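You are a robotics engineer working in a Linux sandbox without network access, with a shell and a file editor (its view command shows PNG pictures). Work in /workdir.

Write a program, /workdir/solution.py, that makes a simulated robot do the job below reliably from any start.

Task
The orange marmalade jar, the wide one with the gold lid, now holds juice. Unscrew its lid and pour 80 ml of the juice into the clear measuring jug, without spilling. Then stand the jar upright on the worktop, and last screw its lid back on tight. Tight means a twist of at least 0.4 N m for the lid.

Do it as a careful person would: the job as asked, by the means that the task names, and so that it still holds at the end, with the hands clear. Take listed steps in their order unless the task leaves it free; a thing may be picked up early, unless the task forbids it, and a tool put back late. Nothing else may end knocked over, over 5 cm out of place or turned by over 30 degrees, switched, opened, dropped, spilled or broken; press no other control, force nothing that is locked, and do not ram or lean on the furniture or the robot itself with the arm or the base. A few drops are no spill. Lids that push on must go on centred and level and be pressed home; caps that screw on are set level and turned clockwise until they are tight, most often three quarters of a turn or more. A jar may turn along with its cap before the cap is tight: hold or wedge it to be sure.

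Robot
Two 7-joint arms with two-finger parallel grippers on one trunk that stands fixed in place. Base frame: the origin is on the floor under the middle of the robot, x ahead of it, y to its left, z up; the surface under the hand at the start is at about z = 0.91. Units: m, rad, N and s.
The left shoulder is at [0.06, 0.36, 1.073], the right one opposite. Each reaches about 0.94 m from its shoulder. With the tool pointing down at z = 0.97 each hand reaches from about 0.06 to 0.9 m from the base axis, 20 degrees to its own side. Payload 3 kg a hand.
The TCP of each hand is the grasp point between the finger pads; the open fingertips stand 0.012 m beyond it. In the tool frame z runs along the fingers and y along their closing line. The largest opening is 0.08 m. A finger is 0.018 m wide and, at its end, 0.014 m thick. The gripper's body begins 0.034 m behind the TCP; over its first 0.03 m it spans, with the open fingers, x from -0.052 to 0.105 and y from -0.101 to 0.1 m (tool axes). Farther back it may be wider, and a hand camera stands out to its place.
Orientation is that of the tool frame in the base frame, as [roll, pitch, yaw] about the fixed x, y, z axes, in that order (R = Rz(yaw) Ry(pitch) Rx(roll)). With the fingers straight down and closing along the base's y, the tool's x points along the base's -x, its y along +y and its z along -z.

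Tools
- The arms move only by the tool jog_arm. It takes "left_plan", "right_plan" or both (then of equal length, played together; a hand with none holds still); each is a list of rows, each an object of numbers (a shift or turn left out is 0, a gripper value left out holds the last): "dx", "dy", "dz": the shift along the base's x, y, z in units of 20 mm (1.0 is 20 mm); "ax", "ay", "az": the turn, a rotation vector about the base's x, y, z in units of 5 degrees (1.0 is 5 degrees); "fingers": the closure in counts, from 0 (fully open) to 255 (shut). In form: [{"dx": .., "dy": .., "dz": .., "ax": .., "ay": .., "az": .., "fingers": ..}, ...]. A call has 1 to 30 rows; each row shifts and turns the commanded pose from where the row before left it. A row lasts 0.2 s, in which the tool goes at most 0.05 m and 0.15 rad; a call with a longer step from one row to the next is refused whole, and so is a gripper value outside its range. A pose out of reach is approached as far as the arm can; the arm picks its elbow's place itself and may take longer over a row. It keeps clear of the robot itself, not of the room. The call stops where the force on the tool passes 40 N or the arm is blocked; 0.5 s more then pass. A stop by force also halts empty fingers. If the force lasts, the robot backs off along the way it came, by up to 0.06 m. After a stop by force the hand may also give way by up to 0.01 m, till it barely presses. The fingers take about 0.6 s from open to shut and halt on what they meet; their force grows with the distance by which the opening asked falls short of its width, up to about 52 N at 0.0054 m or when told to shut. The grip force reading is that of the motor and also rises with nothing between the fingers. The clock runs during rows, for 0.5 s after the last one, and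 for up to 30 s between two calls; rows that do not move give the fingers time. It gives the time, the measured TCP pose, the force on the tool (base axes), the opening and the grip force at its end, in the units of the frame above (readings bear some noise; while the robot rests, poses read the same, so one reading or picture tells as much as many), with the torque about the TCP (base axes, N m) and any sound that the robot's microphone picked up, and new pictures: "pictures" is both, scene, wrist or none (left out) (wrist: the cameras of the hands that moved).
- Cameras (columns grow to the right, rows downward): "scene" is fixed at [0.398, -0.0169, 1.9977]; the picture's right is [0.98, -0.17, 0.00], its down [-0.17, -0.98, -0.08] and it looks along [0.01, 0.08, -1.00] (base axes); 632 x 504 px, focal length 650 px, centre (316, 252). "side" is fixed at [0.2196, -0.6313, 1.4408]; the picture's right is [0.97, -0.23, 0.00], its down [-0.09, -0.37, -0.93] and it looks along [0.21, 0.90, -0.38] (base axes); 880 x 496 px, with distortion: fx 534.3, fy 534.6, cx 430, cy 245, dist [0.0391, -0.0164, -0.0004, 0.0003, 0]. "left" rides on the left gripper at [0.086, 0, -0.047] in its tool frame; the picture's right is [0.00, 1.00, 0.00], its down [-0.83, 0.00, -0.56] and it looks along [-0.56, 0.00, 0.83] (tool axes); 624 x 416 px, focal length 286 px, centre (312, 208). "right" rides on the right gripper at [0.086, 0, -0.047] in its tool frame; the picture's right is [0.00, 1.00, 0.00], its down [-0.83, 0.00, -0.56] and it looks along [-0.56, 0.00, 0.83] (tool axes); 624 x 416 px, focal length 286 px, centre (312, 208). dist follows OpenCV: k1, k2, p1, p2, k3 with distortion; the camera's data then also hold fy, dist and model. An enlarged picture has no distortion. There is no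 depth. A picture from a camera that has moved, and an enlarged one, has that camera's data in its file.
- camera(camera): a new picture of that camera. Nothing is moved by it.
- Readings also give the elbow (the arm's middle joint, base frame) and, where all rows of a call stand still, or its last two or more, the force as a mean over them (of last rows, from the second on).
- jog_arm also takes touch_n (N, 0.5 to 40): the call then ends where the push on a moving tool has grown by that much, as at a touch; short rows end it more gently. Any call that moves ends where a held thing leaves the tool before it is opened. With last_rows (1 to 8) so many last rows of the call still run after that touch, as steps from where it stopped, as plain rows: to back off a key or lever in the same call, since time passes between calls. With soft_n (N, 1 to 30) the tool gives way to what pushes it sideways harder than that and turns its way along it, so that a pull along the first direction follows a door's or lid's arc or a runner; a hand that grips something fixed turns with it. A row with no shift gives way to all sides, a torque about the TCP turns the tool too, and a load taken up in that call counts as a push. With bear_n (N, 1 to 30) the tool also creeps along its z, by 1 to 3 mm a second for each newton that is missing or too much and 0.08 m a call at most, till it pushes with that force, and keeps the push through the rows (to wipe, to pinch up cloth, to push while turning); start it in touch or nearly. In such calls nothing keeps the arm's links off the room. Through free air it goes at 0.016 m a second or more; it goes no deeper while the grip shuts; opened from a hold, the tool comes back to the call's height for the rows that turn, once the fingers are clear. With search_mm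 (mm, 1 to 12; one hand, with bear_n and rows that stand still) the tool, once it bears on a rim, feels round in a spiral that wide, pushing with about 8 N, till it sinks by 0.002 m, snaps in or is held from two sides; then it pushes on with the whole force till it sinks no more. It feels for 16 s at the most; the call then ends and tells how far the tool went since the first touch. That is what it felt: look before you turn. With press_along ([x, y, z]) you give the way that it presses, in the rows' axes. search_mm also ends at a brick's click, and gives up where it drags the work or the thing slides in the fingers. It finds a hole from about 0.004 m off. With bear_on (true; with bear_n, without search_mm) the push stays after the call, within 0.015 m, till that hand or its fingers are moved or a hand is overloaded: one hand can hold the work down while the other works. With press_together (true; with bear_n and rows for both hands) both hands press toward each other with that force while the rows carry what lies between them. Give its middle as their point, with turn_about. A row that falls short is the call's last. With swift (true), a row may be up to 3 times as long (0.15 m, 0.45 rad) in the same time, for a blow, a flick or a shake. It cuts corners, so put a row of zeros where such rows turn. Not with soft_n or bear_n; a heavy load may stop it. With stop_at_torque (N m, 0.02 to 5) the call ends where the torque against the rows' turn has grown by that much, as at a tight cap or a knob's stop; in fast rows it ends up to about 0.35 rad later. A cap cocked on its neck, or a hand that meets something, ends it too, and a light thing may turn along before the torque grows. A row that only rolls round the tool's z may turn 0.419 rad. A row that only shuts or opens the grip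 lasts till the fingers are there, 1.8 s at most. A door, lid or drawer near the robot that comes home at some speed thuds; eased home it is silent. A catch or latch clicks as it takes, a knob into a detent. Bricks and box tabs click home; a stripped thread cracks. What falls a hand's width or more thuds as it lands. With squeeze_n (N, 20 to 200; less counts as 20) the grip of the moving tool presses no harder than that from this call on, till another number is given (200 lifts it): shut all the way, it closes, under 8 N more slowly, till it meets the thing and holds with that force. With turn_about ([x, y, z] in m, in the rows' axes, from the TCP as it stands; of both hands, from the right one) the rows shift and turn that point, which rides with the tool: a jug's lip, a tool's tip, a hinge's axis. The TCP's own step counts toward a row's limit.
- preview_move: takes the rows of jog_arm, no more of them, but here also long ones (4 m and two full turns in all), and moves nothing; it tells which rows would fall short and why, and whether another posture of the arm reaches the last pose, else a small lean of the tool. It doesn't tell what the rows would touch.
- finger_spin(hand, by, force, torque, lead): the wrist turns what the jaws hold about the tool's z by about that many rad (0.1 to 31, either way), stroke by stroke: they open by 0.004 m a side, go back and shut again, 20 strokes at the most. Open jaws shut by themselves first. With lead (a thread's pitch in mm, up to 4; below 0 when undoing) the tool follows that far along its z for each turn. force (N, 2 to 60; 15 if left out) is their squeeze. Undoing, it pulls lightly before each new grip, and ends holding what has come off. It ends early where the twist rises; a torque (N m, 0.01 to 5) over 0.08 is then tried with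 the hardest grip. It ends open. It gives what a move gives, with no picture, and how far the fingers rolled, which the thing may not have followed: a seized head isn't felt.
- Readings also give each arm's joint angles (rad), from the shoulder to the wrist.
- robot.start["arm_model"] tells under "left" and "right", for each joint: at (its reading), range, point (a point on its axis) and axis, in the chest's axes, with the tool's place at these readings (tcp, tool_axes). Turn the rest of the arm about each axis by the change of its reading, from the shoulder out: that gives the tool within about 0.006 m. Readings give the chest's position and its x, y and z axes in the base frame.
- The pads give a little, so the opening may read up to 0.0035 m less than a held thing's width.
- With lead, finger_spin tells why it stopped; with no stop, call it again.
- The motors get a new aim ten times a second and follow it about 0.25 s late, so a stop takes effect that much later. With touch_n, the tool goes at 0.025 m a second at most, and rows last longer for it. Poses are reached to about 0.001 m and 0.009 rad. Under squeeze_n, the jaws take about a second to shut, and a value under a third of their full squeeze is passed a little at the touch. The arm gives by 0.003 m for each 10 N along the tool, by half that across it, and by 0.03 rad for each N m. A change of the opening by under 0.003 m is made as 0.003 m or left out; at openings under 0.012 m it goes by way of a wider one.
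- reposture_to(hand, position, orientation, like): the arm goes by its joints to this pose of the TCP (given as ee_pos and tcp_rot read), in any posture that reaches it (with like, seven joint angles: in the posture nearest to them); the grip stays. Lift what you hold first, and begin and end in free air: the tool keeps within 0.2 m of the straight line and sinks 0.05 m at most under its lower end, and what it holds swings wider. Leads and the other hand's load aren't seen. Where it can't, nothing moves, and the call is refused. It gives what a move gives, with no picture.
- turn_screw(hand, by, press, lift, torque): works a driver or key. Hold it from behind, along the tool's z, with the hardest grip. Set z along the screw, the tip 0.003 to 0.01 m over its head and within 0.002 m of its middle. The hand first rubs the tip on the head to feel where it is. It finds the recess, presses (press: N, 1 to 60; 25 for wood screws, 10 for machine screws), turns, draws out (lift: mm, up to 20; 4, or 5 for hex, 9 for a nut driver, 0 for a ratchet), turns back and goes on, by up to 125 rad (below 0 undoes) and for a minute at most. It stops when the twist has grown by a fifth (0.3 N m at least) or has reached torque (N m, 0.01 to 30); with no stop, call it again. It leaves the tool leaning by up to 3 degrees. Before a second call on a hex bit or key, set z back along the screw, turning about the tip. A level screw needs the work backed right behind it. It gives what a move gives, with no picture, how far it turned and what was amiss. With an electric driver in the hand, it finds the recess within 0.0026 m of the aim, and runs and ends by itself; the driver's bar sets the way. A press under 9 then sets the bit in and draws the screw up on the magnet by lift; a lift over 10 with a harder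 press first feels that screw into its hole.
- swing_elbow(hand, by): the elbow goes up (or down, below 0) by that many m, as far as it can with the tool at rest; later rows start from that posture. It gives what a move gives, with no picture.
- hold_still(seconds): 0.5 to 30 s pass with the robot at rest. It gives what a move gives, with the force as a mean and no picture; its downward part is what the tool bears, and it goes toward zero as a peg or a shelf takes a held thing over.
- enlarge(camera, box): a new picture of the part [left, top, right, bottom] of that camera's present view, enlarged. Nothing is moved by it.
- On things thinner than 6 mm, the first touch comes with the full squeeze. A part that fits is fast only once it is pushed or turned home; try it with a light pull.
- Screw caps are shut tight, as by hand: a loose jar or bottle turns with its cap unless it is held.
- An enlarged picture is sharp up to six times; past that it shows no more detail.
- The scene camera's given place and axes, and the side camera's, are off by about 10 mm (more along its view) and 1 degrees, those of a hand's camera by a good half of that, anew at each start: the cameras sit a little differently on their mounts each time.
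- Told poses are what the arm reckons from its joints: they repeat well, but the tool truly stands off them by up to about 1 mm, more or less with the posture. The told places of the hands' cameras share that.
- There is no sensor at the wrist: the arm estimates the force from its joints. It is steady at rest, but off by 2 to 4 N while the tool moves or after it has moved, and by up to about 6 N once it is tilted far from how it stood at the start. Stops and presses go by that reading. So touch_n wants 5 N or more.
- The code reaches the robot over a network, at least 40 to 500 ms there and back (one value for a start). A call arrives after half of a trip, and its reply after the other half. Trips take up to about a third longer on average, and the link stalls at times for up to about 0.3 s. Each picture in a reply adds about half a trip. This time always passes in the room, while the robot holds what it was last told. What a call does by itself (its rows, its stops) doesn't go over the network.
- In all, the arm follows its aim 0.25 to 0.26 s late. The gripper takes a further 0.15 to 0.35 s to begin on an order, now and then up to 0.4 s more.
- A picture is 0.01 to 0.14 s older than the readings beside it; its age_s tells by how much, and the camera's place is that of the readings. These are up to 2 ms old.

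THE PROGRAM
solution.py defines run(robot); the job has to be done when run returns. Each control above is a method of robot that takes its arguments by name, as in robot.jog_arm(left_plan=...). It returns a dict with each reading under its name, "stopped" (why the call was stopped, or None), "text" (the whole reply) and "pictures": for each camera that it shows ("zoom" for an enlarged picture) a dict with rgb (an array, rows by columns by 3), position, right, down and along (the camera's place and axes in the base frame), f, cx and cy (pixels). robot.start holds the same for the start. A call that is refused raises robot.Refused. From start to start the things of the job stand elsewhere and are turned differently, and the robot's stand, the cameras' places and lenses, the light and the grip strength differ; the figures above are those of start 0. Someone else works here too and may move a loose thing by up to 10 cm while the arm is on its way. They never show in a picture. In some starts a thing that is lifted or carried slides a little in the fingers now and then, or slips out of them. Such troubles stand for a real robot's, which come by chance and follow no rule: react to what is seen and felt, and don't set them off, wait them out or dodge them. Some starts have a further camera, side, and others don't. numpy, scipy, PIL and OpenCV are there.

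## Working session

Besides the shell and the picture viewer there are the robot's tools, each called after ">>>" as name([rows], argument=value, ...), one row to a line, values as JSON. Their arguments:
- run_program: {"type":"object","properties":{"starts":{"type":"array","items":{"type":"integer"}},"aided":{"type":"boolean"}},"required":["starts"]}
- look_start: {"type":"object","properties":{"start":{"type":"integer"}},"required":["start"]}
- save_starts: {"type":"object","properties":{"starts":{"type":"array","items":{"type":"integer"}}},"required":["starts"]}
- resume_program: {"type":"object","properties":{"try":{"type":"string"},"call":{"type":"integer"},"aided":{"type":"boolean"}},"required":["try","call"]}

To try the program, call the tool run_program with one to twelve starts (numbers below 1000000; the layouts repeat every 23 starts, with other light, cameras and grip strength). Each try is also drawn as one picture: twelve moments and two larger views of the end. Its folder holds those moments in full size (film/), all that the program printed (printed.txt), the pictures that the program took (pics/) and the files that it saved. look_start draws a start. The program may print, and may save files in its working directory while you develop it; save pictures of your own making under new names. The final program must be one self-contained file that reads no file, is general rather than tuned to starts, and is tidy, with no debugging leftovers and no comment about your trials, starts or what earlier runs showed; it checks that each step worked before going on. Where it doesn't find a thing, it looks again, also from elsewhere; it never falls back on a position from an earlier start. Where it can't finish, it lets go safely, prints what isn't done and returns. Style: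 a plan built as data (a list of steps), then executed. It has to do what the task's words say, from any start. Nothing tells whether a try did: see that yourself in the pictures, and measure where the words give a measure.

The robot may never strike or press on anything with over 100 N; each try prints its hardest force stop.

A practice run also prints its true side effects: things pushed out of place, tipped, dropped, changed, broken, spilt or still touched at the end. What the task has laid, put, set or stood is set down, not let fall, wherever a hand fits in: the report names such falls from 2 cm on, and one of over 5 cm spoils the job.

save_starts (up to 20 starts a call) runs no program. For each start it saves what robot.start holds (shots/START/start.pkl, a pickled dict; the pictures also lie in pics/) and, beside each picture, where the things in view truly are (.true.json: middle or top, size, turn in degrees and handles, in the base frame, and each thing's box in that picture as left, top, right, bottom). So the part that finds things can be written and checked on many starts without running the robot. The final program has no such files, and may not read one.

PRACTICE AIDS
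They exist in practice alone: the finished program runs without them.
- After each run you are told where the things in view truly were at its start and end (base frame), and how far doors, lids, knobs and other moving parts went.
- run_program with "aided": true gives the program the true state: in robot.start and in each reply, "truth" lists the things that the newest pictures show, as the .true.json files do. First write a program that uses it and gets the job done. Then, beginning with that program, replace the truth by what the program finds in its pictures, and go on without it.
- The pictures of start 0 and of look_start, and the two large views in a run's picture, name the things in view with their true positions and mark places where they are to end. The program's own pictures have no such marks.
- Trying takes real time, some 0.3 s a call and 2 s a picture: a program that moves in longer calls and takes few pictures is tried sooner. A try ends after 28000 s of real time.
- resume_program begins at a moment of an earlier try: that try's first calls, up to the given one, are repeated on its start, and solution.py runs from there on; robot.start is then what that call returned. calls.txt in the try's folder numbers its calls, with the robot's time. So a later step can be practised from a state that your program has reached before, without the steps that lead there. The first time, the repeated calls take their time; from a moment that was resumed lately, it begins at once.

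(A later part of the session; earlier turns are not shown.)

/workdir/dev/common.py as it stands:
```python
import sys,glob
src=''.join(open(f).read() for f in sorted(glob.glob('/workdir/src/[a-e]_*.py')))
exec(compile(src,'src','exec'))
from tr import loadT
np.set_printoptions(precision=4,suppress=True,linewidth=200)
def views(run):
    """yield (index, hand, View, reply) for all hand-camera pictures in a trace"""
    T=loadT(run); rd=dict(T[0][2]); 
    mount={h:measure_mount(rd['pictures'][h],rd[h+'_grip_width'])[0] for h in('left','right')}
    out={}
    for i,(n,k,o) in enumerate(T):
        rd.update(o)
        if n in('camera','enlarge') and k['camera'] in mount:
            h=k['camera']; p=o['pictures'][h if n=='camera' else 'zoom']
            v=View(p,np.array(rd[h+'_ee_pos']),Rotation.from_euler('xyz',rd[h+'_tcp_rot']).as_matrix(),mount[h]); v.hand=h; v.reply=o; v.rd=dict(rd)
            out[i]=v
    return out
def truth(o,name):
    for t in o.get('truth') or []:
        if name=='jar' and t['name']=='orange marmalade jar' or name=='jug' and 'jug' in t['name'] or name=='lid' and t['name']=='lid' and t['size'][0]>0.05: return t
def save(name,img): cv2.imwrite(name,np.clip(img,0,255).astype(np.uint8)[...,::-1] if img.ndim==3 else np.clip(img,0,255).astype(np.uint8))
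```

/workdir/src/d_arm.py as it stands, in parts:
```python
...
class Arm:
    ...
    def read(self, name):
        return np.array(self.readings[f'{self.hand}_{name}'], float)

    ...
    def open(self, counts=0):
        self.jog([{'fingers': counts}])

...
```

```bash
cd /workdir; ls; ls src dev | head -120; cat src/e_job.py
```

```text
__pycache__
dev
pics
runs
shots
solution.py
src
src_v1
start0
summ.py
dev:
audit.py
ba.py
base.py
build.sh
build_audit.sh
build_final.py
common.py
draw.py
e1.py
e2.py
e3.py
e4.py
e5.py
e6.py
e_job_old.txt
final_v1.py
fing.py
fingfit.py
inject.py
kin.py
lid0.py
lidfit.py
lidfit2.py
load.py
map.py
mont.py
t1.py
t10.py
t11.py
t12.py
t13.py
t14.py
t15.py
t16.py
t17.py
t18.py
t19.py
t2.py
t20.py
t21.py
t22.py
t23.py
t24.py
t25.py
t26.py
t27.py
t28.py
t29.py
t3.py
t30.py
t31.py
t32.py
t33.py
t34.py
t35.py
t36.py
t37.py
t38.py
t39.py
t4.py
t40.py
t41.py
t42.py
t43.py
t44.py
t45.py
t46.py
t47.py
t48.py
t49.py
t5.py
t50.py
t51.py
t52.py
t53.py
t54.py
t6.py
t7.py
t8.py
t9.py
t_ik.py
tr.py
trace.py
vis0.py
x1.py
x13.npy
x2.py
x3.py
x4.py
x5.py

src:
a_head.py
b_vision.py
c_plan.py
d_arm.py
e_job.py
f_run.py

# ---------------------------------------------------------------- the job

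SURVEYS = [([0.29, 0.27], [0.29, -0.09]), ([0.37, 0.37], [0.37, 0.0]),   # places of the left and right camera
           ([0.42, 0.12], [0.40, -0.26]), ([0.25, 0.33], [0.48, -0.08])]
SURVEY_HEIGHT, SURVEY_LEAN = 0.51, math.radians(14)
LID_CARRY, LID_HOVER = 0.19, 0.019
LID_OVER_RIM = 0.0052                     # the shut lid's top, as the holder's camera sees both
RISE_PER_STROKE, LOOSE_RISE = 0.0011, 0.0035
GIVE = 0.0003                             # how far an arm yields along its tool, per N
AJAR = 20                                 # finger counts that just clear the lid
HELD_PLAY = (0.012, 0, 0.014, 0.2)        # how far the jar may slide in the fingers
CARRY_TILT, SIGHT_TILT = math.radians(15), math.radians(50)
FIRM_NM, AMPLE_NM = 1.4 * TIGHT_NM, 2 * TIGHT_NM


def seen(thing, name):
    if thing is None:
        raise Trouble(f'{name} is not to be seen where it was')
    return thing


class Job:
    """The steps, and what is known so far."""

    def __init__(self, robot):
        readings = dict(robot.start)
        self.holder, self.opener = Arm(robot, readings, 'left', 0.0705), Arm(robot, readings, 'right', 0.0595)
        self.holder.other, self.opener.other = self.opener, self.holder
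        self.room = self.jar = self.lid = None        # the lid has a spot only while it lies on the worktop
        self.yaw = self.pour_yaw = None               # of the holder
        self.posture = self.first_posture = None      # the holder's over the jar, and before it went there
        self.seat = None                              # of the jar in the holder
        self.gauge_tilt = self.full_ml = self.left_ml = None
        self.extra_tilt = math.radians(3)             # what it takes to pour, beyond bringing the juice to the lip

    poured_ml = property(lambda self: self.full_ml - self.left_ml if self.full_ml else 0.0)
    lifted = property(lambda self: self.holder.height > HOLD_HEIGHT + 0.03)
    jar_tilt = property(lambda self: self.seat[3] + self.holder.dip)

    # ------------------------------------------------------------ finding and holding the jar

    def calibrate(self):
        self.holder.calibrate()
        self.opener.calibrate()

    def survey(self):
        """Find the jar, the jug and the free worktop, looking from more places till they are clear."""
        tool = down_tool(0.0, SURVEY_LEAN)
        bare, lids, rings = False, [], []
        for places in SURVEYS:
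            moves = list(zip((self.holder, self.opener), above(places, SURVEY_HEIGHT) - tool @ CAMERA_AT))
            for arm, tcp in sorted(moves, key=lambda move: -abs(move[1][1] - move[0].other.tcp[1])):
                arm.go(tcp, tool)
            for view in (self.holder.look(), self.opener.look()):
                bare |= bare_cells(view)
                lids.append(find_lid(view, SHUT_HEIGHT))
                rings.append(jug_scores(view))
            if len(lids) < 4 or not any(lids):
                continue
            self.jar = max(filter(None, lids), key=lambda lid: lid[1])[0]
            jug = clear_best(np.sort(rings, axis=0)[-2:].mean(axis=0) * ~near(self.jar, JAR_RADIUS + JUG_FOOT))
            debug('survey', self.jar, jug, *DBG)
            if jug is not None:
                self.room = Room(bare, self.jar, jug)
                return
        raise Trouble('the jug was not found' if any(lids) else 'the jar was not found')

    def best_station(self, spots, yaws, cost):
        """The best spot and holder's yaw for working on the jar, with the lid in reach if it is off; or None."""
        for spot, yaw, over, at in rank_stations(self.room, self.holder.chain, self.opener.chain, spots, yaws, cost):
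            if self.lid is None or length(spot - self.lid) > 0.09 and self.way_to_lid(spot, at):
                return spot, yaw, over
        return None

    def way_to_lid(self, jar, holder_joints):
        """How the lid hand gets at the loose lid (see plan_lid_place) with the jar held at a spot; or None."""
        return plan_lid_place(self.room, self.opener.chain, self.opener.joints, self.lid[None], [0], jar,
                              self.holder.chain.balls(holder_joints[None]))

    def choose_station(self):
        """The spot, near the jar's, where both hands can best work on it, with the holder's yaw and posture."""
        spots = spots_round(np.array([0.42, -0.06]), 0.3, 0.03)
        spots = np.vstack([self.jar, spots[(self.room.footing(spots) > JAR_RADIUS + 0.02) & (spots[:, 0] < 0.56)]])
        way = length(spots - self.jar)
        cost = way + 0.2 * (way > 0) + 0.3 * ~self.room.clear_way(self.jar, spots, JAR_RADIUS)
        skews = np.radians([43, 50, 57, 64, 72, 82, 95])
        station = self.best_station(np.repeat(spots, len(skews), 0),
                                    np.add.outer(self.holder.chain.bearing(spots), skews).ravel(),
                                    np.add.outer(cost, 0.1 * abs(skews - skews[3])).ravel())
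        if station is None:
            raise Trouble('there is no room to work on the jar')
        debug('station', station[0], np.degrees(station[1]))
        return station

    def take_lid(self, spot, height, tool, lifts=(0.14, 0.04)):
        """Home in on the lid from above and grip it. Returns its spot."""
        for lift in lifts:
            self.opener.go(above(spot, height + lift), tool)
            spot = seen(find_lid(self.opener.look(), height, near(spot, 0.03)), 'the lid')[0]
        self.opener.go(above(spot, height + 0.025), tool)
        self.opener.go(above(spot, height + LID_GRIP), tool, touch_n=10)
        self.opener.grip()
        return spot

    def make_room(self):
        """Carry the shut jar by its lid to where both hands can work on it, if it does not stand there."""
        arm = self.opener
        station, self.yaw, self.posture = self.choose_station()
        if length(station - self.jar) < 1e-6:
            return
        lift = 0.02 if self.room.clear_way(self.jar, station[None], JAR_RADIUS)[0] else JUG_HEIGHT + 0.02
        stops = above(np.linspace(self.jar, station, 5), SHUT_HEIGHT + LID_GRIP)
        yaws = arm.chain.bearing(self.jar) + np.radians(np.arange(-80, 81, 10))
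        poses = [(np.tile(stop, (len(yaws), 1)), down_tool(yaws)) for stop in stops]
        ease = self.room.ease(arm.chain, np.tile(arm.joints, (len(yaws), 1)), poses)[1]
        yaw = yaws[(ease.clip(None, 1.5) - 0.1 * abs(yaws - yaws.mean() + 0.4)).argmax()]
        self.holder.go(*HOLDER_REST)
        self.take_lid(self.jar, SHUT_HEIGHT, down_tool(yaw))
        arm.go(arm.tcp + lift * UP, pace=0.5)
        arm.go(stops[-1] + lift * UP, pace=0.6)
        arm.set_down(SHUT_HEIGHT + LID_GRIP)
        arm.open()
        arm.rise(SHUT_HEIGHT + 0.05)
        self.jar = seen(find_lid(arm.look(), SHUT_HEIGHT, near(station, 0.02)), 'the jar')[0]
        arm.rise(0.3)

    def spot_jar(self, within):
        """Where the holder's camera sees the standing jar, shut or open, near its known spot; or None."""
        view = self.holder.look()
        if not self.lifted:
            top = locate_lid(view, above(self.jar, SHUT_HEIGHT))
            if top is not None:
                return top[:2]
        elif found := find_lid(view, SHUT_HEIGHT, near(self.jar, within)):
            return found[0]
        guess = np.r_[(above(self.jar, RIM_HEIGHT) - view.tcp) @ view.tool @ LEVEL, -self.holder.dip]
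        seat = find_seat(view, guess, (within, within, 0, 0))
        debug('open jar', guess, *DBG)
        return None if seat is None else jar_pose(view.tcp, view.tool, seat)[0][:2]

    def close_in(self):
        """From above and behind the jar, bring the holder round it, looking at it on the way, and grip."""
        arm = self.holder
        for up in (0.06, 0.0):
            arm.go(*holding(self.jar, self.yaw, ENTRY_BACK, up), touch_n=12)
            self.jar = seen(self.spot_jar(0.015), 'the jar')
        arm.go(*holding(self.jar, self.yaw, 0.04))
        arm.go(*holding(self.jar, self.yaw), pace=0.4, touch_n=10)
        arm.grip()
        self.seat = standing_seat(WORK_DEPTH)

    def hold_jar(self):
        """Take the shut jar from the side."""
        self.opener.go(*OPENER_REST)
        self.first_posture = self.holder.joints
        self.holder.swing(self.posture)
        self.jar = seen(self.spot_jar(0.015), 'the jar')
        self.close_in()

    def keep_hold(self):
        """Keep track of the jar's spot; find the jar and take it again if it has left the holder."""
        arm = self.holder
        if arm.holds:
            if not self.lifted:
                self.jar = jar_pose(arm.tcp, arm.tool, self.seat)[0][:2]
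            return
        arm.open()
        arm.rise(HOLD_HEIGHT + CARRY_UP)
        for back, up in ((0, 0.12), (0, CARRY_UP), (0.03, 0.14)):
            arm.go(*holding(self.jar, self.yaw, ENTRY_BACK + back, up))
            spot = self.spot_jar(0.05)
            if spot is not None:
                self.jar = spot
                return self.close_in()
        raise Trouble('the jar does not stand where it was')

    # ------------------------------------------------------------ opening

    def lid_on_jar(self):
        """Where the holder's camera sees the top of the lid on the standing jar; or None."""
        return locate_lid(self.holder.look(), above(self.jar, SHUT_HEIGHT + LOOSE_RISE / 2))

    def find_loose_lid(self):
        """Find the lid on the worktop."""
        arm = self.opener
        views = [(above(self.jar + shift, 0.4), down_tool(math.radians(yaw)))
                 for shift, yaw in (([0.05, -0.2], 110), ([0.15, -0.08], 170), ([0.0, -0.12], 45))]
        for pose in [OPENER_REST] + views:
            arm.go(*pose)
            view = arm.look()
            found = find_lid(view, LID_HEIGHT, self.room.in_plain_view(view.place))
            debug('loose lid', *DBG)
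            if found:
                self.lid = found[0]
                return arm.go(*OPENER_REST)
        raise Trouble('the lid was not found')

    def unscrew(self, top):
        """Turn the lid, seen with its top there, stroke by stroke till it follows a light pull, and lift it."""
        arm = self.opener
        risen = np.clip(top[2] - WORKTOP - SHUT_HEIGHT - 0.0015, 0, LOOSE_RISE)
        shut = above(self.take_lid(self.jar, SHUT_HEIGHT + risen, stroke_tool(self.yaw, 0)), SHUT_HEIGHT + LID_GRIP)
        for _ in range(8):
            before = arm.height
            arm.jog([{'dz': 0.075}] * 4)
            debug('pull', arm.height - before, arm.force, self.holder.height)
            if arm.height - before + GIVE * arm.force[2] > 0.002 or not arm.holds:
                arm.go(arm.tcp + 0.015 * UP, touch_n=8)
                return arm.rise(LID_CARRY)
            arm.jog([{'dz': -0.3}])
            arm.open(AJAR)
            arm.go(shut + risen * UP, stroke_tool(self.yaw, 0))
            arm.grip()
            rise = RISE_PER_STROKE * (risen < LOOSE_RISE)
            arm.pass_through([(shut + (risen + share * rise) * UP, stroke_tool(self.yaw, share))
                              for share in eased(18)])
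            risen += rise
        raise Trouble('the lid does not come off')

    def open_jar(self):
        """Unscrew the lid and lay it on the worktop."""
        arm = self.opener
        self.keep_hold()
        if (top := self.lid_on_jar()) is not None:
            self.unscrew(top)
            spots = spots_round(self.jar - [0, 0.2], 0.21, 0.03)
            spots = spots[(self.room.footing(spots) > 0.06) & (length(spots - self.jar) > 0.13)]
            place = plan_lid_place(self.room, arm.chain, arm.joints, spots, length(spots - self.jar), self.jar,
                                   self.holder.balls())
            if place is None:
                raise Trouble('there is no room for the lid')
            arm.go(above(place[0], LID_CARRY), down_tool(place[1]), pace=0.7)
            arm.set_down(LID_HEIGHT + LID_GRIP)
        self.clear_opener()
        if find_seat(self.holder.look(), self.seat, HELD_PLAY) is None:
            self.holder.open()
            raise Trouble('the jar does not sit right in the hand')

    # ------------------------------------------------------------ pouring

    def check_seat(self):
        """See how the jar sits in the hand now. Returns the view, the middle of the rim and the jar's axes."""
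        view = self.holder.look()
        self.seat = seen(find_seat(view, self.seat, HELD_PLAY), 'the rim')
        debug('seat', 1000 * self.seat)
        return view, *jar_pose(view.tcp, view.tool, self.seat)

    def regrip(self, depth):
        """Let the jar stand free, and take it again that far short of its axis."""
        arm = self.holder
        arm.open()
        arm.wait(0.5)
        self.jar = seen(self.spot_jar(0.015), 'the jar')
        arm.go(*holding(self.jar, self.yaw, depth - WORK_DEPTH), touch_n=10)
        arm.grip()
        self.seat = standing_seat(depth)

    def seat_jar(self, depth):
        """Take the open jar again till it is seen to sit as it should."""
        for _ in range(3):
            self.regrip(depth)
            self.check_seat()
            if abs(self.seat[0] - depth) < 0.003:
                return
        raise Trouble('the jar does not sit right in the hand')

    def lift_jar(self):
        """Lift the open jar, with a deep grip, over the height of the jug."""
        self.keep_hold()
        if not self.lifted:
            self.seat_jar(POUR_DEPTH)
        self.holder.rise(HOLD_HEIGHT + CARRY_UP)

    def tip(self, degrees_per_s, *aim):
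        """Bring the jar smoothly to a tilt, with its lip so far back from the jug's axis and so much higher."""
        tilt = self.jar_tilt
        off = self.holder.tcp - pouring(self.room.jug, self.pour_yaw, self.seat, tilt)[0]
        start = np.array([tilt, -off @ heading(self.pour_yaw), off[2]])
        change = aim - start
        seconds = max(math.degrees(abs(change[0])) / degrees_per_s, length(change[1:]) / 0.05, 0.5)
        self.holder.pass_through([pouring(self.room.jug, self.pour_yaw, self.seat, *(start + share * change))
                                  for share in eased(math.ceil(5 * seconds))])

    def dry_tilt(self):
        """A tilt at which the juice is still well short of the lip."""
        return tilt_that_keeps(self.left_ml) - math.radians(8)

    def gauge(self, tilt, back):
        """Measure the juice that is left in the jar, at that tilt or, if its edge is hidden there, a steeper one."""
        for more in np.radians([0, 6, 12]):
            self.tip(15, tilt + more, back, 0.04)
            self.holder.wait(1.5)
            ml = measure_juice(*self.check_seat())
            debug('gauge', ml, *DBG)
            if ml is not None:
                self.left_ml = ml
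                return
        raise Trouble('the juice is not to be seen')

    def sight_jug(self, view):
        """For each cell near the jug's known spot, how clearly the holder's view shows the jug there."""
        top, axes = jar_pose(view.tcp, view.tool, self.seat)
        fingers = view.tcp + np.array([(0, y, z) for y in (-0.07, 0.07) for z in (0.012, -0.03)]) @ view.tool.T
        hidden = np.vstack([top + ring(RIM_RADIUS + 0.003) @ axes.T, fingers])
        return jug_scores(view, hidden) * near(self.room.jug, 0.13)

    def confirm_jug(self, view, least):
        """The jug's spot, if the view shows it with at least that score where it was, and not elsewhere; or None."""
        scores = self.sight_jug(view)
        spot, score = best_cell(scores * near(self.room.jug, 0.012))
        debug('jug', spot, score, scores.max())
        return spot if score > max(least, 0.75 * scores.max()) else None

    def come_to_jug(self):
        """Carry the jar to the jug's near side, following the jug if it stands elsewhere now."""
        arm = self.holder
        for _ in range(3):
            self.pour_yaw = plan_pour(self.room, arm.chain, arm.joints, self.seat, self.opener.balls())
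            arm.go(*pouring(self.room.jug, self.pour_yaw, self.seat, CARRY_TILT, SIGHT_BACK, 0.04), pace=0.4)
            if self.gauge_tilt is None:
                self.gauge(CARRY_TILT, SIGHT_BACK)
                self.gauge_tilt = tilt_for_gauging(self.left_ml)
            else:
                self.check_seat()
            tilt = min(SIGHT_TILT, self.dry_tilt())
            self.tip(15, tilt, SIGHT_BACK, 0.04)
            if (spot := self.confirm_jug(arm.look(), 0.3)) is not None:
                self.room.jug = spot
                return
            scores = 0
            for back, up in ((0.08, 0.14), (0.14, 0.1), (0.02, 0.1)):
                self.tip(15, tilt, back, up)
                scores += self.sight_jug(arm.look())
            self.tip(15, CARRY_TILT, SIGHT_BACK, 0.04)
            self.room.jug = seen(clear_best(scores), 'the jug')
            debug('jug moved to', self.room.jug, *DBG)
        raise Trouble('the jug does not stay in one place')

    def pour_to(self, tilt):
        """Tip the jar slowly to a tilt, let it run till it stops, and come back.

        Returns the tilt that was reached, or None if the jar had slid in the fingers and nothing was poured.
        """
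        self.tip(15, self.dry_tilt(), 0.0, 0.0)
        view, reached = self.holder.look(), None
        if rim_is_at(view, self.seat):
            if self.confirm_jug(view, 0.15) is None:
                raise Trouble('the jug is not under the jar')
            self.tip(4, tilt - math.radians(1), 0.0, 0.0)
            self.tip(1, tilt, 0.0, 0.0)
            self.holder.wait(4)
            reached = self.jar_tilt
            debug('aimed', np.degrees(tilt), np.degrees(reached))
        self.tip(15, SIGHT_TILT, 0.0, 0.0)
        return reached

    def pour(self):
        """Pour most of the juice, measure what is left, and pour what is missing."""
        self.lift_jar()
        self.come_to_jug()
        reached = None
        for _ in range(8):
            pitch = self.seat[3]
            self.gauge(self.gauge_tilt, -GAUGE_AHEAD)
            self.full_ml = self.full_ml or self.left_ml
            debug('POURED', self.poured_ml, 'full', self.full_ml, 'extra', np.degrees(self.extra_tilt))
            missing = WANTED_ML - self.poured_ml
            if missing < 3.5:
                return
            if self.full_ml < WANTED_ML + 5:
                raise Trouble('there is too little juice in the jar')
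            steady = reached is not None and abs(self.seat[3] - pitch) < 0.015
            if steady:
                self.extra_tilt = reached - tilt_that_keeps(self.left_ml)
            portion = missing - 1.5 if steady and missing < 40 else 0.65 * missing
            reached = self.pour_to(tilt_that_keeps(self.left_ml - max(portion, 3)) + self.extra_tilt)
        raise Trouble('the juice does not run')

    def tip_back(self):
        """Bring the jar back to the tilt at which it is carried."""
        if self.holder.holds and self.lifted and self.jar_tilt > CARRY_TILT + 0.1:
            self.tip(15, CARRY_TILT, 0.0, 0.04)

    def put_jar_down(self):
        """Carry the jar over its spot, set it upright however it has slid in the fingers, and lower it by feel."""
        arm = self.holder
        self.tip_back()
        arm.go(*holding(self.jar, self.yaw, POUR_DEPTH - WORK_DEPTH, CARRY_UP + 0.03), pace=0.4)
        if (seat := find_seat(arm.look(), self.seat, HELD_PLAY)) is not None:
            self.seat = seat
        tool = level_tool(self.yaw, max(-self.seat[3], 0))
        arm.go(above(self.jar, RIM_HEIGHT + CARRY_UP) - jar_pose(0, tool, self.seat)[0], tool)
        arm.set_down(arm.height - CARRY_UP)
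        debug('stood', arm.tcp, arm.force)

    def stand_jar(self):
        """Stand the jar on the worktop, where the lid can be fetched and put on, and hold it there."""
        self.keep_hold()
        if not self.lifted and self.lid_on_jar() is not None:
            return self.regrip(WORK_DEPTH)
        self.tip_back()
        self.find_loose_lid()
        if self.best_station(self.jar[None], np.array([self.yaw]), 0) is None:
            self.lift_jar()
            self.jar, self.yaw, _ = self.choose_station()
        if self.lifted:
            self.put_jar_down()
        self.seat_jar(WORK_DEPTH)

    # ------------------------------------------------------------ shutting

    def shut_jar(self):
        """Set the lid on the jar and screw it tight."""
        arm, tool = self.opener, stroke_tool(self.yaw, 1)
        if self.lid is None:
            self.unscrew(seen(self.lid_on_jar(), 'the lid'))
        else:
            way = self.way_to_lid(self.jar, self.holder.joints)
            if way is None:
                raise Trouble('the lid is out of reach')
            self.take_lid(self.lid, LID_HEIGHT, down_tool(way[1]))
            arm.rise(LID_CARRY)
        self.lid = None
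        top = jar_pose(self.holder.tcp, self.holder.tool, self.seat)[0] + LID_OVER_RIM * UP
        hover = top + LID_HOVER * UP
        arm.go(above(top, LID_CARRY), tool, pace=0.7)
        arm.go(above(top, SHUT_HEIGHT + LID_GRIP + LID_HOVER), pace=0.5, touch_n=8)
        off = seen(locate_lid(self.holder.look(), hover), 'the lid') - hover
        debug('lid off by', 1000 * off, DBG[1])
        arm.go(arm.tcp - off)
        arm.set_down(arm.height - LID_HOVER + LOOSE_RISE)
        arm.open()
        arm.rise(SHUT_HEIGHT + 0.04)
        self.tighten(self.take_lid(self.jar, SHUT_HEIGHT + LOOSE_RISE, tool, (0.04,)))
        off = seen(self.lid_on_jar(), 'the lid') - top
        debug('shut off by', 1000 * off, DBG[1])
        if off[2] > 0.002:
            raise Trouble('the lid is not screwed home')

    def tighten(self, axis):
        """Turn the lid clockwise in steps, small ones once it bites, till both hands feel the twist; then let go."""
        arm, biting, firm = self.opener, False, 0
        for stroke in range(1, 11):
            slack = arm.twist - self.holder.twist
            while (left := turn_between(stroke_tool(self.yaw, 0), arm.tool)[2]) > math.radians(2):
                if biting:
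                    arm.jog([{'az': -0.2}] * 3)
                else:
                    rows = [{'az': -min(math.degrees(left), 15) / 20}] * 4
                    biting = bool(arm.jog(rows, bear_n=5, stop_at_torque=FIRM_NM))
                twist = (arm.twist - self.holder.twist - slack) / 2
                debug('turned', arm.tcp, np.degrees(left), twist, arm.twist, self.holder.twist, biting)
                biting = biting or twist > 0.5 * FIRM_NM
                firm += twist > FIRM_NM
                if twist > AMPLE_NM or firm == 6:
                    return arm.open()
            arm.open(AJAR)
            arm.go(above(axis, SHUT_HEIGHT + LID_GRIP + max(LOOSE_RISE - stroke * RISE_PER_STROKE, 0)),
                   stroke_tool(self.yaw, 1))
            arm.grip()
        raise Trouble('the lid does not get tight')

    # ------------------------------------------------------------ letting go

    def clear_opener(self):
        """Let the lid hand set down what it holds, and take it away."""
        arm = self.opener
        if arm.holds:
            arm.sink(LID_HEIGHT)
        arm.open()
        arm.rise(0.25)
        arm.go(*OPENER_REST)

    def clear_hands(self):
        """Let go of everything, setting it down first, and take both hands away."""
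        arm = self.holder
        self.clear_opener()
        if self.first_posture is None:
            return
        if arm.holds and self.lifted:
            self.put_jar_down()
        arm.open()
        if arm.height < HOLD_HEIGHT + 0.07:
            arm.go(*holding(self.jar, self.yaw, ENTRY_BACK, arm.height - HOLD_HEIGHT), pace=0.5)
        arm.rise(HOLD_HEIGHT + CARRY_UP)

    def start_over(self):
        """Let go, and bring the holder back to where it can look over the worktop."""
        self.clear_hands()
        if self.first_posture is not None:
            self.holder.swing(self.first_posture)
            self.first_posture = None
```

```bash
cd /workdir; cat src/f_run.py; cat dev/build_final.py; cat dev/build_audit.sh
```

```text
# What is to be done, how, what to do when that fails, and how many steps to go back then.
PLAN = [
    ("measure the cameras' mounts", Job.calibrate, Job.start_over, 0),
    ('find the jar and the jug', Job.survey, Job.start_over, 0),
    ('make room round the jar', Job.make_room, Job.start_over, 1),
    ('hold the jar', Job.hold_jar, Job.start_over, 2),
    ('unscrew the lid', Job.open_jar, Job.clear_opener, 0),
    ('pour 80 ml into the jug', Job.pour, Job.tip_back, 0),
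    ('stand the jar upright', Job.stand_jar, Job.tip_back, 0),
    ('screw the lid on tight', Job.shut_jar, Job.clear_opener, 1),
    ('take the hands away', Job.clear_hands, Job.clear_opener, 0),
]
TRIES = 6


def run(robot):
    job, index, failures = Job(robot), 0, [0] * len(PLAN)
    try:
        while index < len(PLAN):
            aim, act, undo, back = PLAN[index]
            debug('==', aim, job.holder.readings['t'])
            try:
                act(job)
                index += 1
            except (Trouble, robot.Refused) as trouble:
                print(f'Could not {aim}: {trouble}.')
                failures[index] += 1
                if failures[index] == TRIES:
                    raise
                undo(job)
                index -= back
    except (Trouble, robot.Refused) as trouble:
        print(f'Giving up: {trouble}. Not done:', '; '.join(step[0] for step in PLAN[index:]))
        try:
            job.clear_hands()
        except (Trouble, robot.Refused) as trouble:
            print(f'The hands stay where they are: {trouble}.')
    else:
        print(f'Done: {job.poured_ml:.0f} ml poured, and the jar is shut.')
import glob,re,ast
s=''.join(open(f).read()+'\n' for f in sorted(glob.glob('/workdir/src/[a-f]_*.py')))
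s=''.join(l for l in s.splitlines(True) if not re.match(r'\s*(debug\(|DBG\b)',l))
s=re.sub(r'\n{4,}','\n\n\n',s).rstrip()+'\n'
assert 'DBG' not in s and 'debug' not in s
t=ast.parse(s)
names=[n.id for n in ast.walk(t) if isinstance(n,ast.Name) and isinstance(n.ctx,ast.Load)]+[n.attr for n in ast.walk(t) if isinstance(n,ast.Attribute) and isinstance(n.ctx,ast.Load)]
defs={n.id for n in ast.walk(t) if isinstance(n,ast.Name) and isinstance(n.ctx,ast.Store)}|{n.name for n in ast.walk(t) if isinstance(n,(ast.FunctionDef,ast.ClassDef))}|{n.attr for n in ast.walk(t) if isinstance(n,ast.Attribute) and isinstance(n.ctx,ast.Store)}
print('unused',sorted(d for d in defs if d not in names))
for f in ast.walk(t):
    if isinstance(f,ast.FunctionDef):
        st={n.id for n in ast.walk(f) if isinstance(n,ast.Name) and isinstance(n.ctx,ast.Store)}|{a.arg for a in f.args.args}
        ld={n.id for n in ast.walk(f) if isinstance(n,ast.Name) and isinstance(n.ctx,ast.Load)}
        if st-ld-{'_','self'}: print(f.name,st-ld-{'_'})
print('long',[(i+1,len(l)) for i,l in enumerate(s.split('\n')) if len(l)>120],len(s.split('\n')))
open('/workdir/solution.py','w').write(s)
#!/bin/bash
cd /workdir; sed 's/Job.clear_hands, Job.clear_opener/_final, Job.clear_opener/' src/f_run.py > /tmp/f.py
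cat src/[a-e]_*.py dev/audit.py /tmp/f.py dev/trace.py > solution.py; echo "_LOUD=False" >> solution.py; python3 -m py_compile solution.py
```

```bash
cd /workdir; cp src/e_job.py dev/e_job_before_aim.txt
python3 - <<'E'
p='/workdir/src/e_job.py'
s=open(p).read()
s=s.replace("""        reached = None
        for _ in range(8):
            pitch""","""        reached = None
        for _ in range(12):
            pitch""")
s=s.replace("if missing < 3.5:","if missing < 2.5:")
s=s.replace("portion = missing - 1.5 if steady","portion = missing - 0.5 if steady")
open(p,'w').write(s)
E
diff dev/e_job_before_aim.txt src/e_job.py; bash dev/build_audit.sh; cat dev/audit.py; cat dev/t31.py
```

```text
363c363
<         for _ in range(8):
---
>         for _ in range(12):
369c369
<             if missing < 3.5:
---
>             if missing < 2.5:
376c376
<             portion = missing - 1.5 if steady and missing < 40 else 0.65 * missing
---
>             portion = missing - 0.5 if steady and missing < 40 else 0.65 * missing

def audit(job):
    jug=job.room.jug; best=None
    yaws=np.radians(np.arange(-180,180,10.))
    for arm in (job.opener,):
      for dist in (0.2,0.26,0.32):
        R=level_tool(yaws,math.radians(50))@turned([0,0,math.pi]); tcp=above(jug,0.06)-dist*heading(yaws)-R@CAMERA_AT
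        turn=turn_between(arm.tool,R); top=tcp+0.2*UP
        poses=[(arm.tcp+s*(top-arm.tcp),turned(s*turn)@arm.tool) for s in (.25,.5,.75,1)]+[(tcp+0.1*UP,R),(tcp,R)]
        glass=np.array([[[*above(job.jar,h),0.045] for h in (0.025,0.05,0.08)]])
        o=np.hstack([*arm.other.balls(),glass])
        post,ease=job.room.ease(arm.chain,np.tile(arm.joints,(len(yaws),1)),poses,(o,o))
        d=job.jar-jug; side=abs(heading(yaws)[:,0]*d[1]-heading(yaws)[:,1]*d[0]); behind=heading(yaws)[:,:2]@d>0
        ease=np.minimum(ease,np.where(behind|(length(d)>dist+.05),9,(side-0.06)/0.03))
        k=ease.argmax(); sc=min(ease[k],0.8)-dist
        if best is None or sc>best[0]: best=(sc,ease[k],arm,tcp[k],R[k],dist)
    _,ease,arm,tcp,R,dist=best
    debug('audit',ease,tcp,dist)
    if ease<0.25: return
    arm.go(tcp+0.2*UP,R); arm.go(tcp,R,pace=0.6)
    v=View(dict(rgb=np.zeros((4,4,3)),f=286,cx=312,cy=208),arm.tcp,arm.tool,arm.mount)
    u,w=v.project(above(jug,0.022)); h=int(286*0.075/dist); z=View(arm.call('enlarge',camera=arm.hand,box=[int(u-h),int(w-h*2/3),int(u+h),int(w+h*2/3)])['pictures']['zoom'],arm.tcp,arm.tool,arm.mount)
    _pk.dump((z.rgb.astype(np.uint8),z.f,z.centre,z.place,z.axes,jug,job.poured_ml),open('audit.pkl','wb'))
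    arm.go(tcp+0.2*UP,R)
_clear=Job.clear_hands
def _final(job):
    _clear(job)
    try:
        job.start_over(); job.holder.go(*HOLDER_REST); audit(job)
    except Trouble as t: debug('audit failed',t)
from common import *
import pickle,sys
def audit(path,verbose=False):
    rgb,f,c,place,axes,jug,ml=pickle.load(open(path,'rb'))
    v=View(dict(rgb=rgb,f=f,cx=c[0]+.5,cy=c[1]+.5),np.zeros(3),np.eye(3),np.zeros(6)); v.place=place; v.axes=axes
    R,G,B=np.moveaxis(v.rgb,2,0); yel=((R-B)/(R+B+10)).astype(np.float32)
    # fit juice band: near arc top & bottom + side edges; params x,y,z0,z1,r0
    slope=(JUG_RIM-JUG_FOOT)/JUG_HEIGHT
    def arc(p,z,a):
        r=p[4]+slope*(z-0.003); b=math.atan2(place[1]-p[1],place[0]-p[0])
        px=v.project(above(p[:2],z)+r*heading(b+a)); n=np.gradient(px,axis=0)[:,::-1]*[1,-1]; n/=length(n)[:,None]; return px,n
    a=np.radians(np.linspace(-72,72,60)); af=np.radians(np.linspace(100,260,50))
    def ol(p,far=True):
        p0,n0=arc(p,p[2],a); p1,n1=arc(p,p[3],a); p2,n2=arc(p,p[3],af)
        n0*=np.sign(n0[:,1:]); n1*=-np.sign(n1[:,1:]); n2*=-np.sign(n2[:,1:])  # picture is upside down
        zs=np.linspace(p[2]+.002,p[3]-.001,10); b=math.atan2(place[1]-p[1],place[0]-p[0]); t=math.acos(p[4]/length(place[:2]-p[:2]))
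        s=[v.project(np.array([above(p[:2],z)+(p[4]+slope*(z-.003))*heading(np.array(b+sg*t)) for z in zs])) for sg in(-1,1)]
        ns=[np.tile([np.sign(p0[:,0].mean()-q[0,0]),0],(10,1)) for q in s]
        return np.vstack([p0,p1,p2,*s]),np.vstack([n0,n1,n2,*ns])
    best=None
    for dz in(-.003,0,.003):
        g=[*jug,0.003+dz,0.016+dz,0.043]
        p,sh=fit_edges(yel,ol,g,np.array([.01,.01,.005,.005,.00005]),(14,8,4,3),0.006)
        if best is None or sh>best[1]: best=p,sh
    p,sh=best
    h=p[3]-p[2]; r0=p[4]; r1=r0+slope*h; vol=1e6*math.pi*h*(r0*r0+r0*r1+r1*r1)/3
    im=rgb.copy()
    for q in ol(p)[0]: cv2.circle(im,(int(round(q[0])),int(round(q[1]))),1,(0,255,0),-1)
    # ticks
    red=((R-G)/(R+G+10)).astype(np.float32); out=[]
    zs=np.arange(0.017,0.09,0.0001); an=np.radians(np.arange(-60,60,1.)); b=math.atan2(place[1]-p[1],place[0]-p[0])
    P=np.array([above(p[:2],z+p[2]-.003)+(0.045+slope*z+.0002)*heading(b+an) for z in zs])
    ch=np.nan_to_num(sample(red,v.project(P))); ch=ch-ndimage.median_filter(ch,(41,1)); ch=ndimage.uniform_filter1d(ch,12,axis=1)
    k=(ch.clip(0)**2)[:80].sum(0).argmax(); col=ch[:,k]
    pk=[i for i in range(3,len(col)-3) if col[i]==col[max(0,i-20):i+20].max() and col[i]>0.07]
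    cen=[np.average(zs[max(i-7,0):i+8],weights=col[max(i-7,0):i+8].clip(0)**2) for i in pk]
    tv=[1e6*math.pi*(z-.003)*(r0*r0+r0*(r0+slope*(z-.003))+(r0+slope*(z-.003))**2)/3 for z in cen]
    print(path.split('/')[-2],'gauge %.1f'%ml,'geom %.1f'%vol,'h %.2f'%(1000*h),'z0 %.1f'%(1000*p[2]),'share %.2f'%sh,'off',np.round(1000*(p[:2]-jug),1),'ticks',np.round(1000*np.array(cen),1),np.round(tv))
    save('/tmp/aud_%s.png'%path.split('/')[-2],im[::-1,::-1])
for r in sorted(glob.glob('/workdir/runs/%s*/audit.pkl'%sys.argv[1])): audit(r)
```

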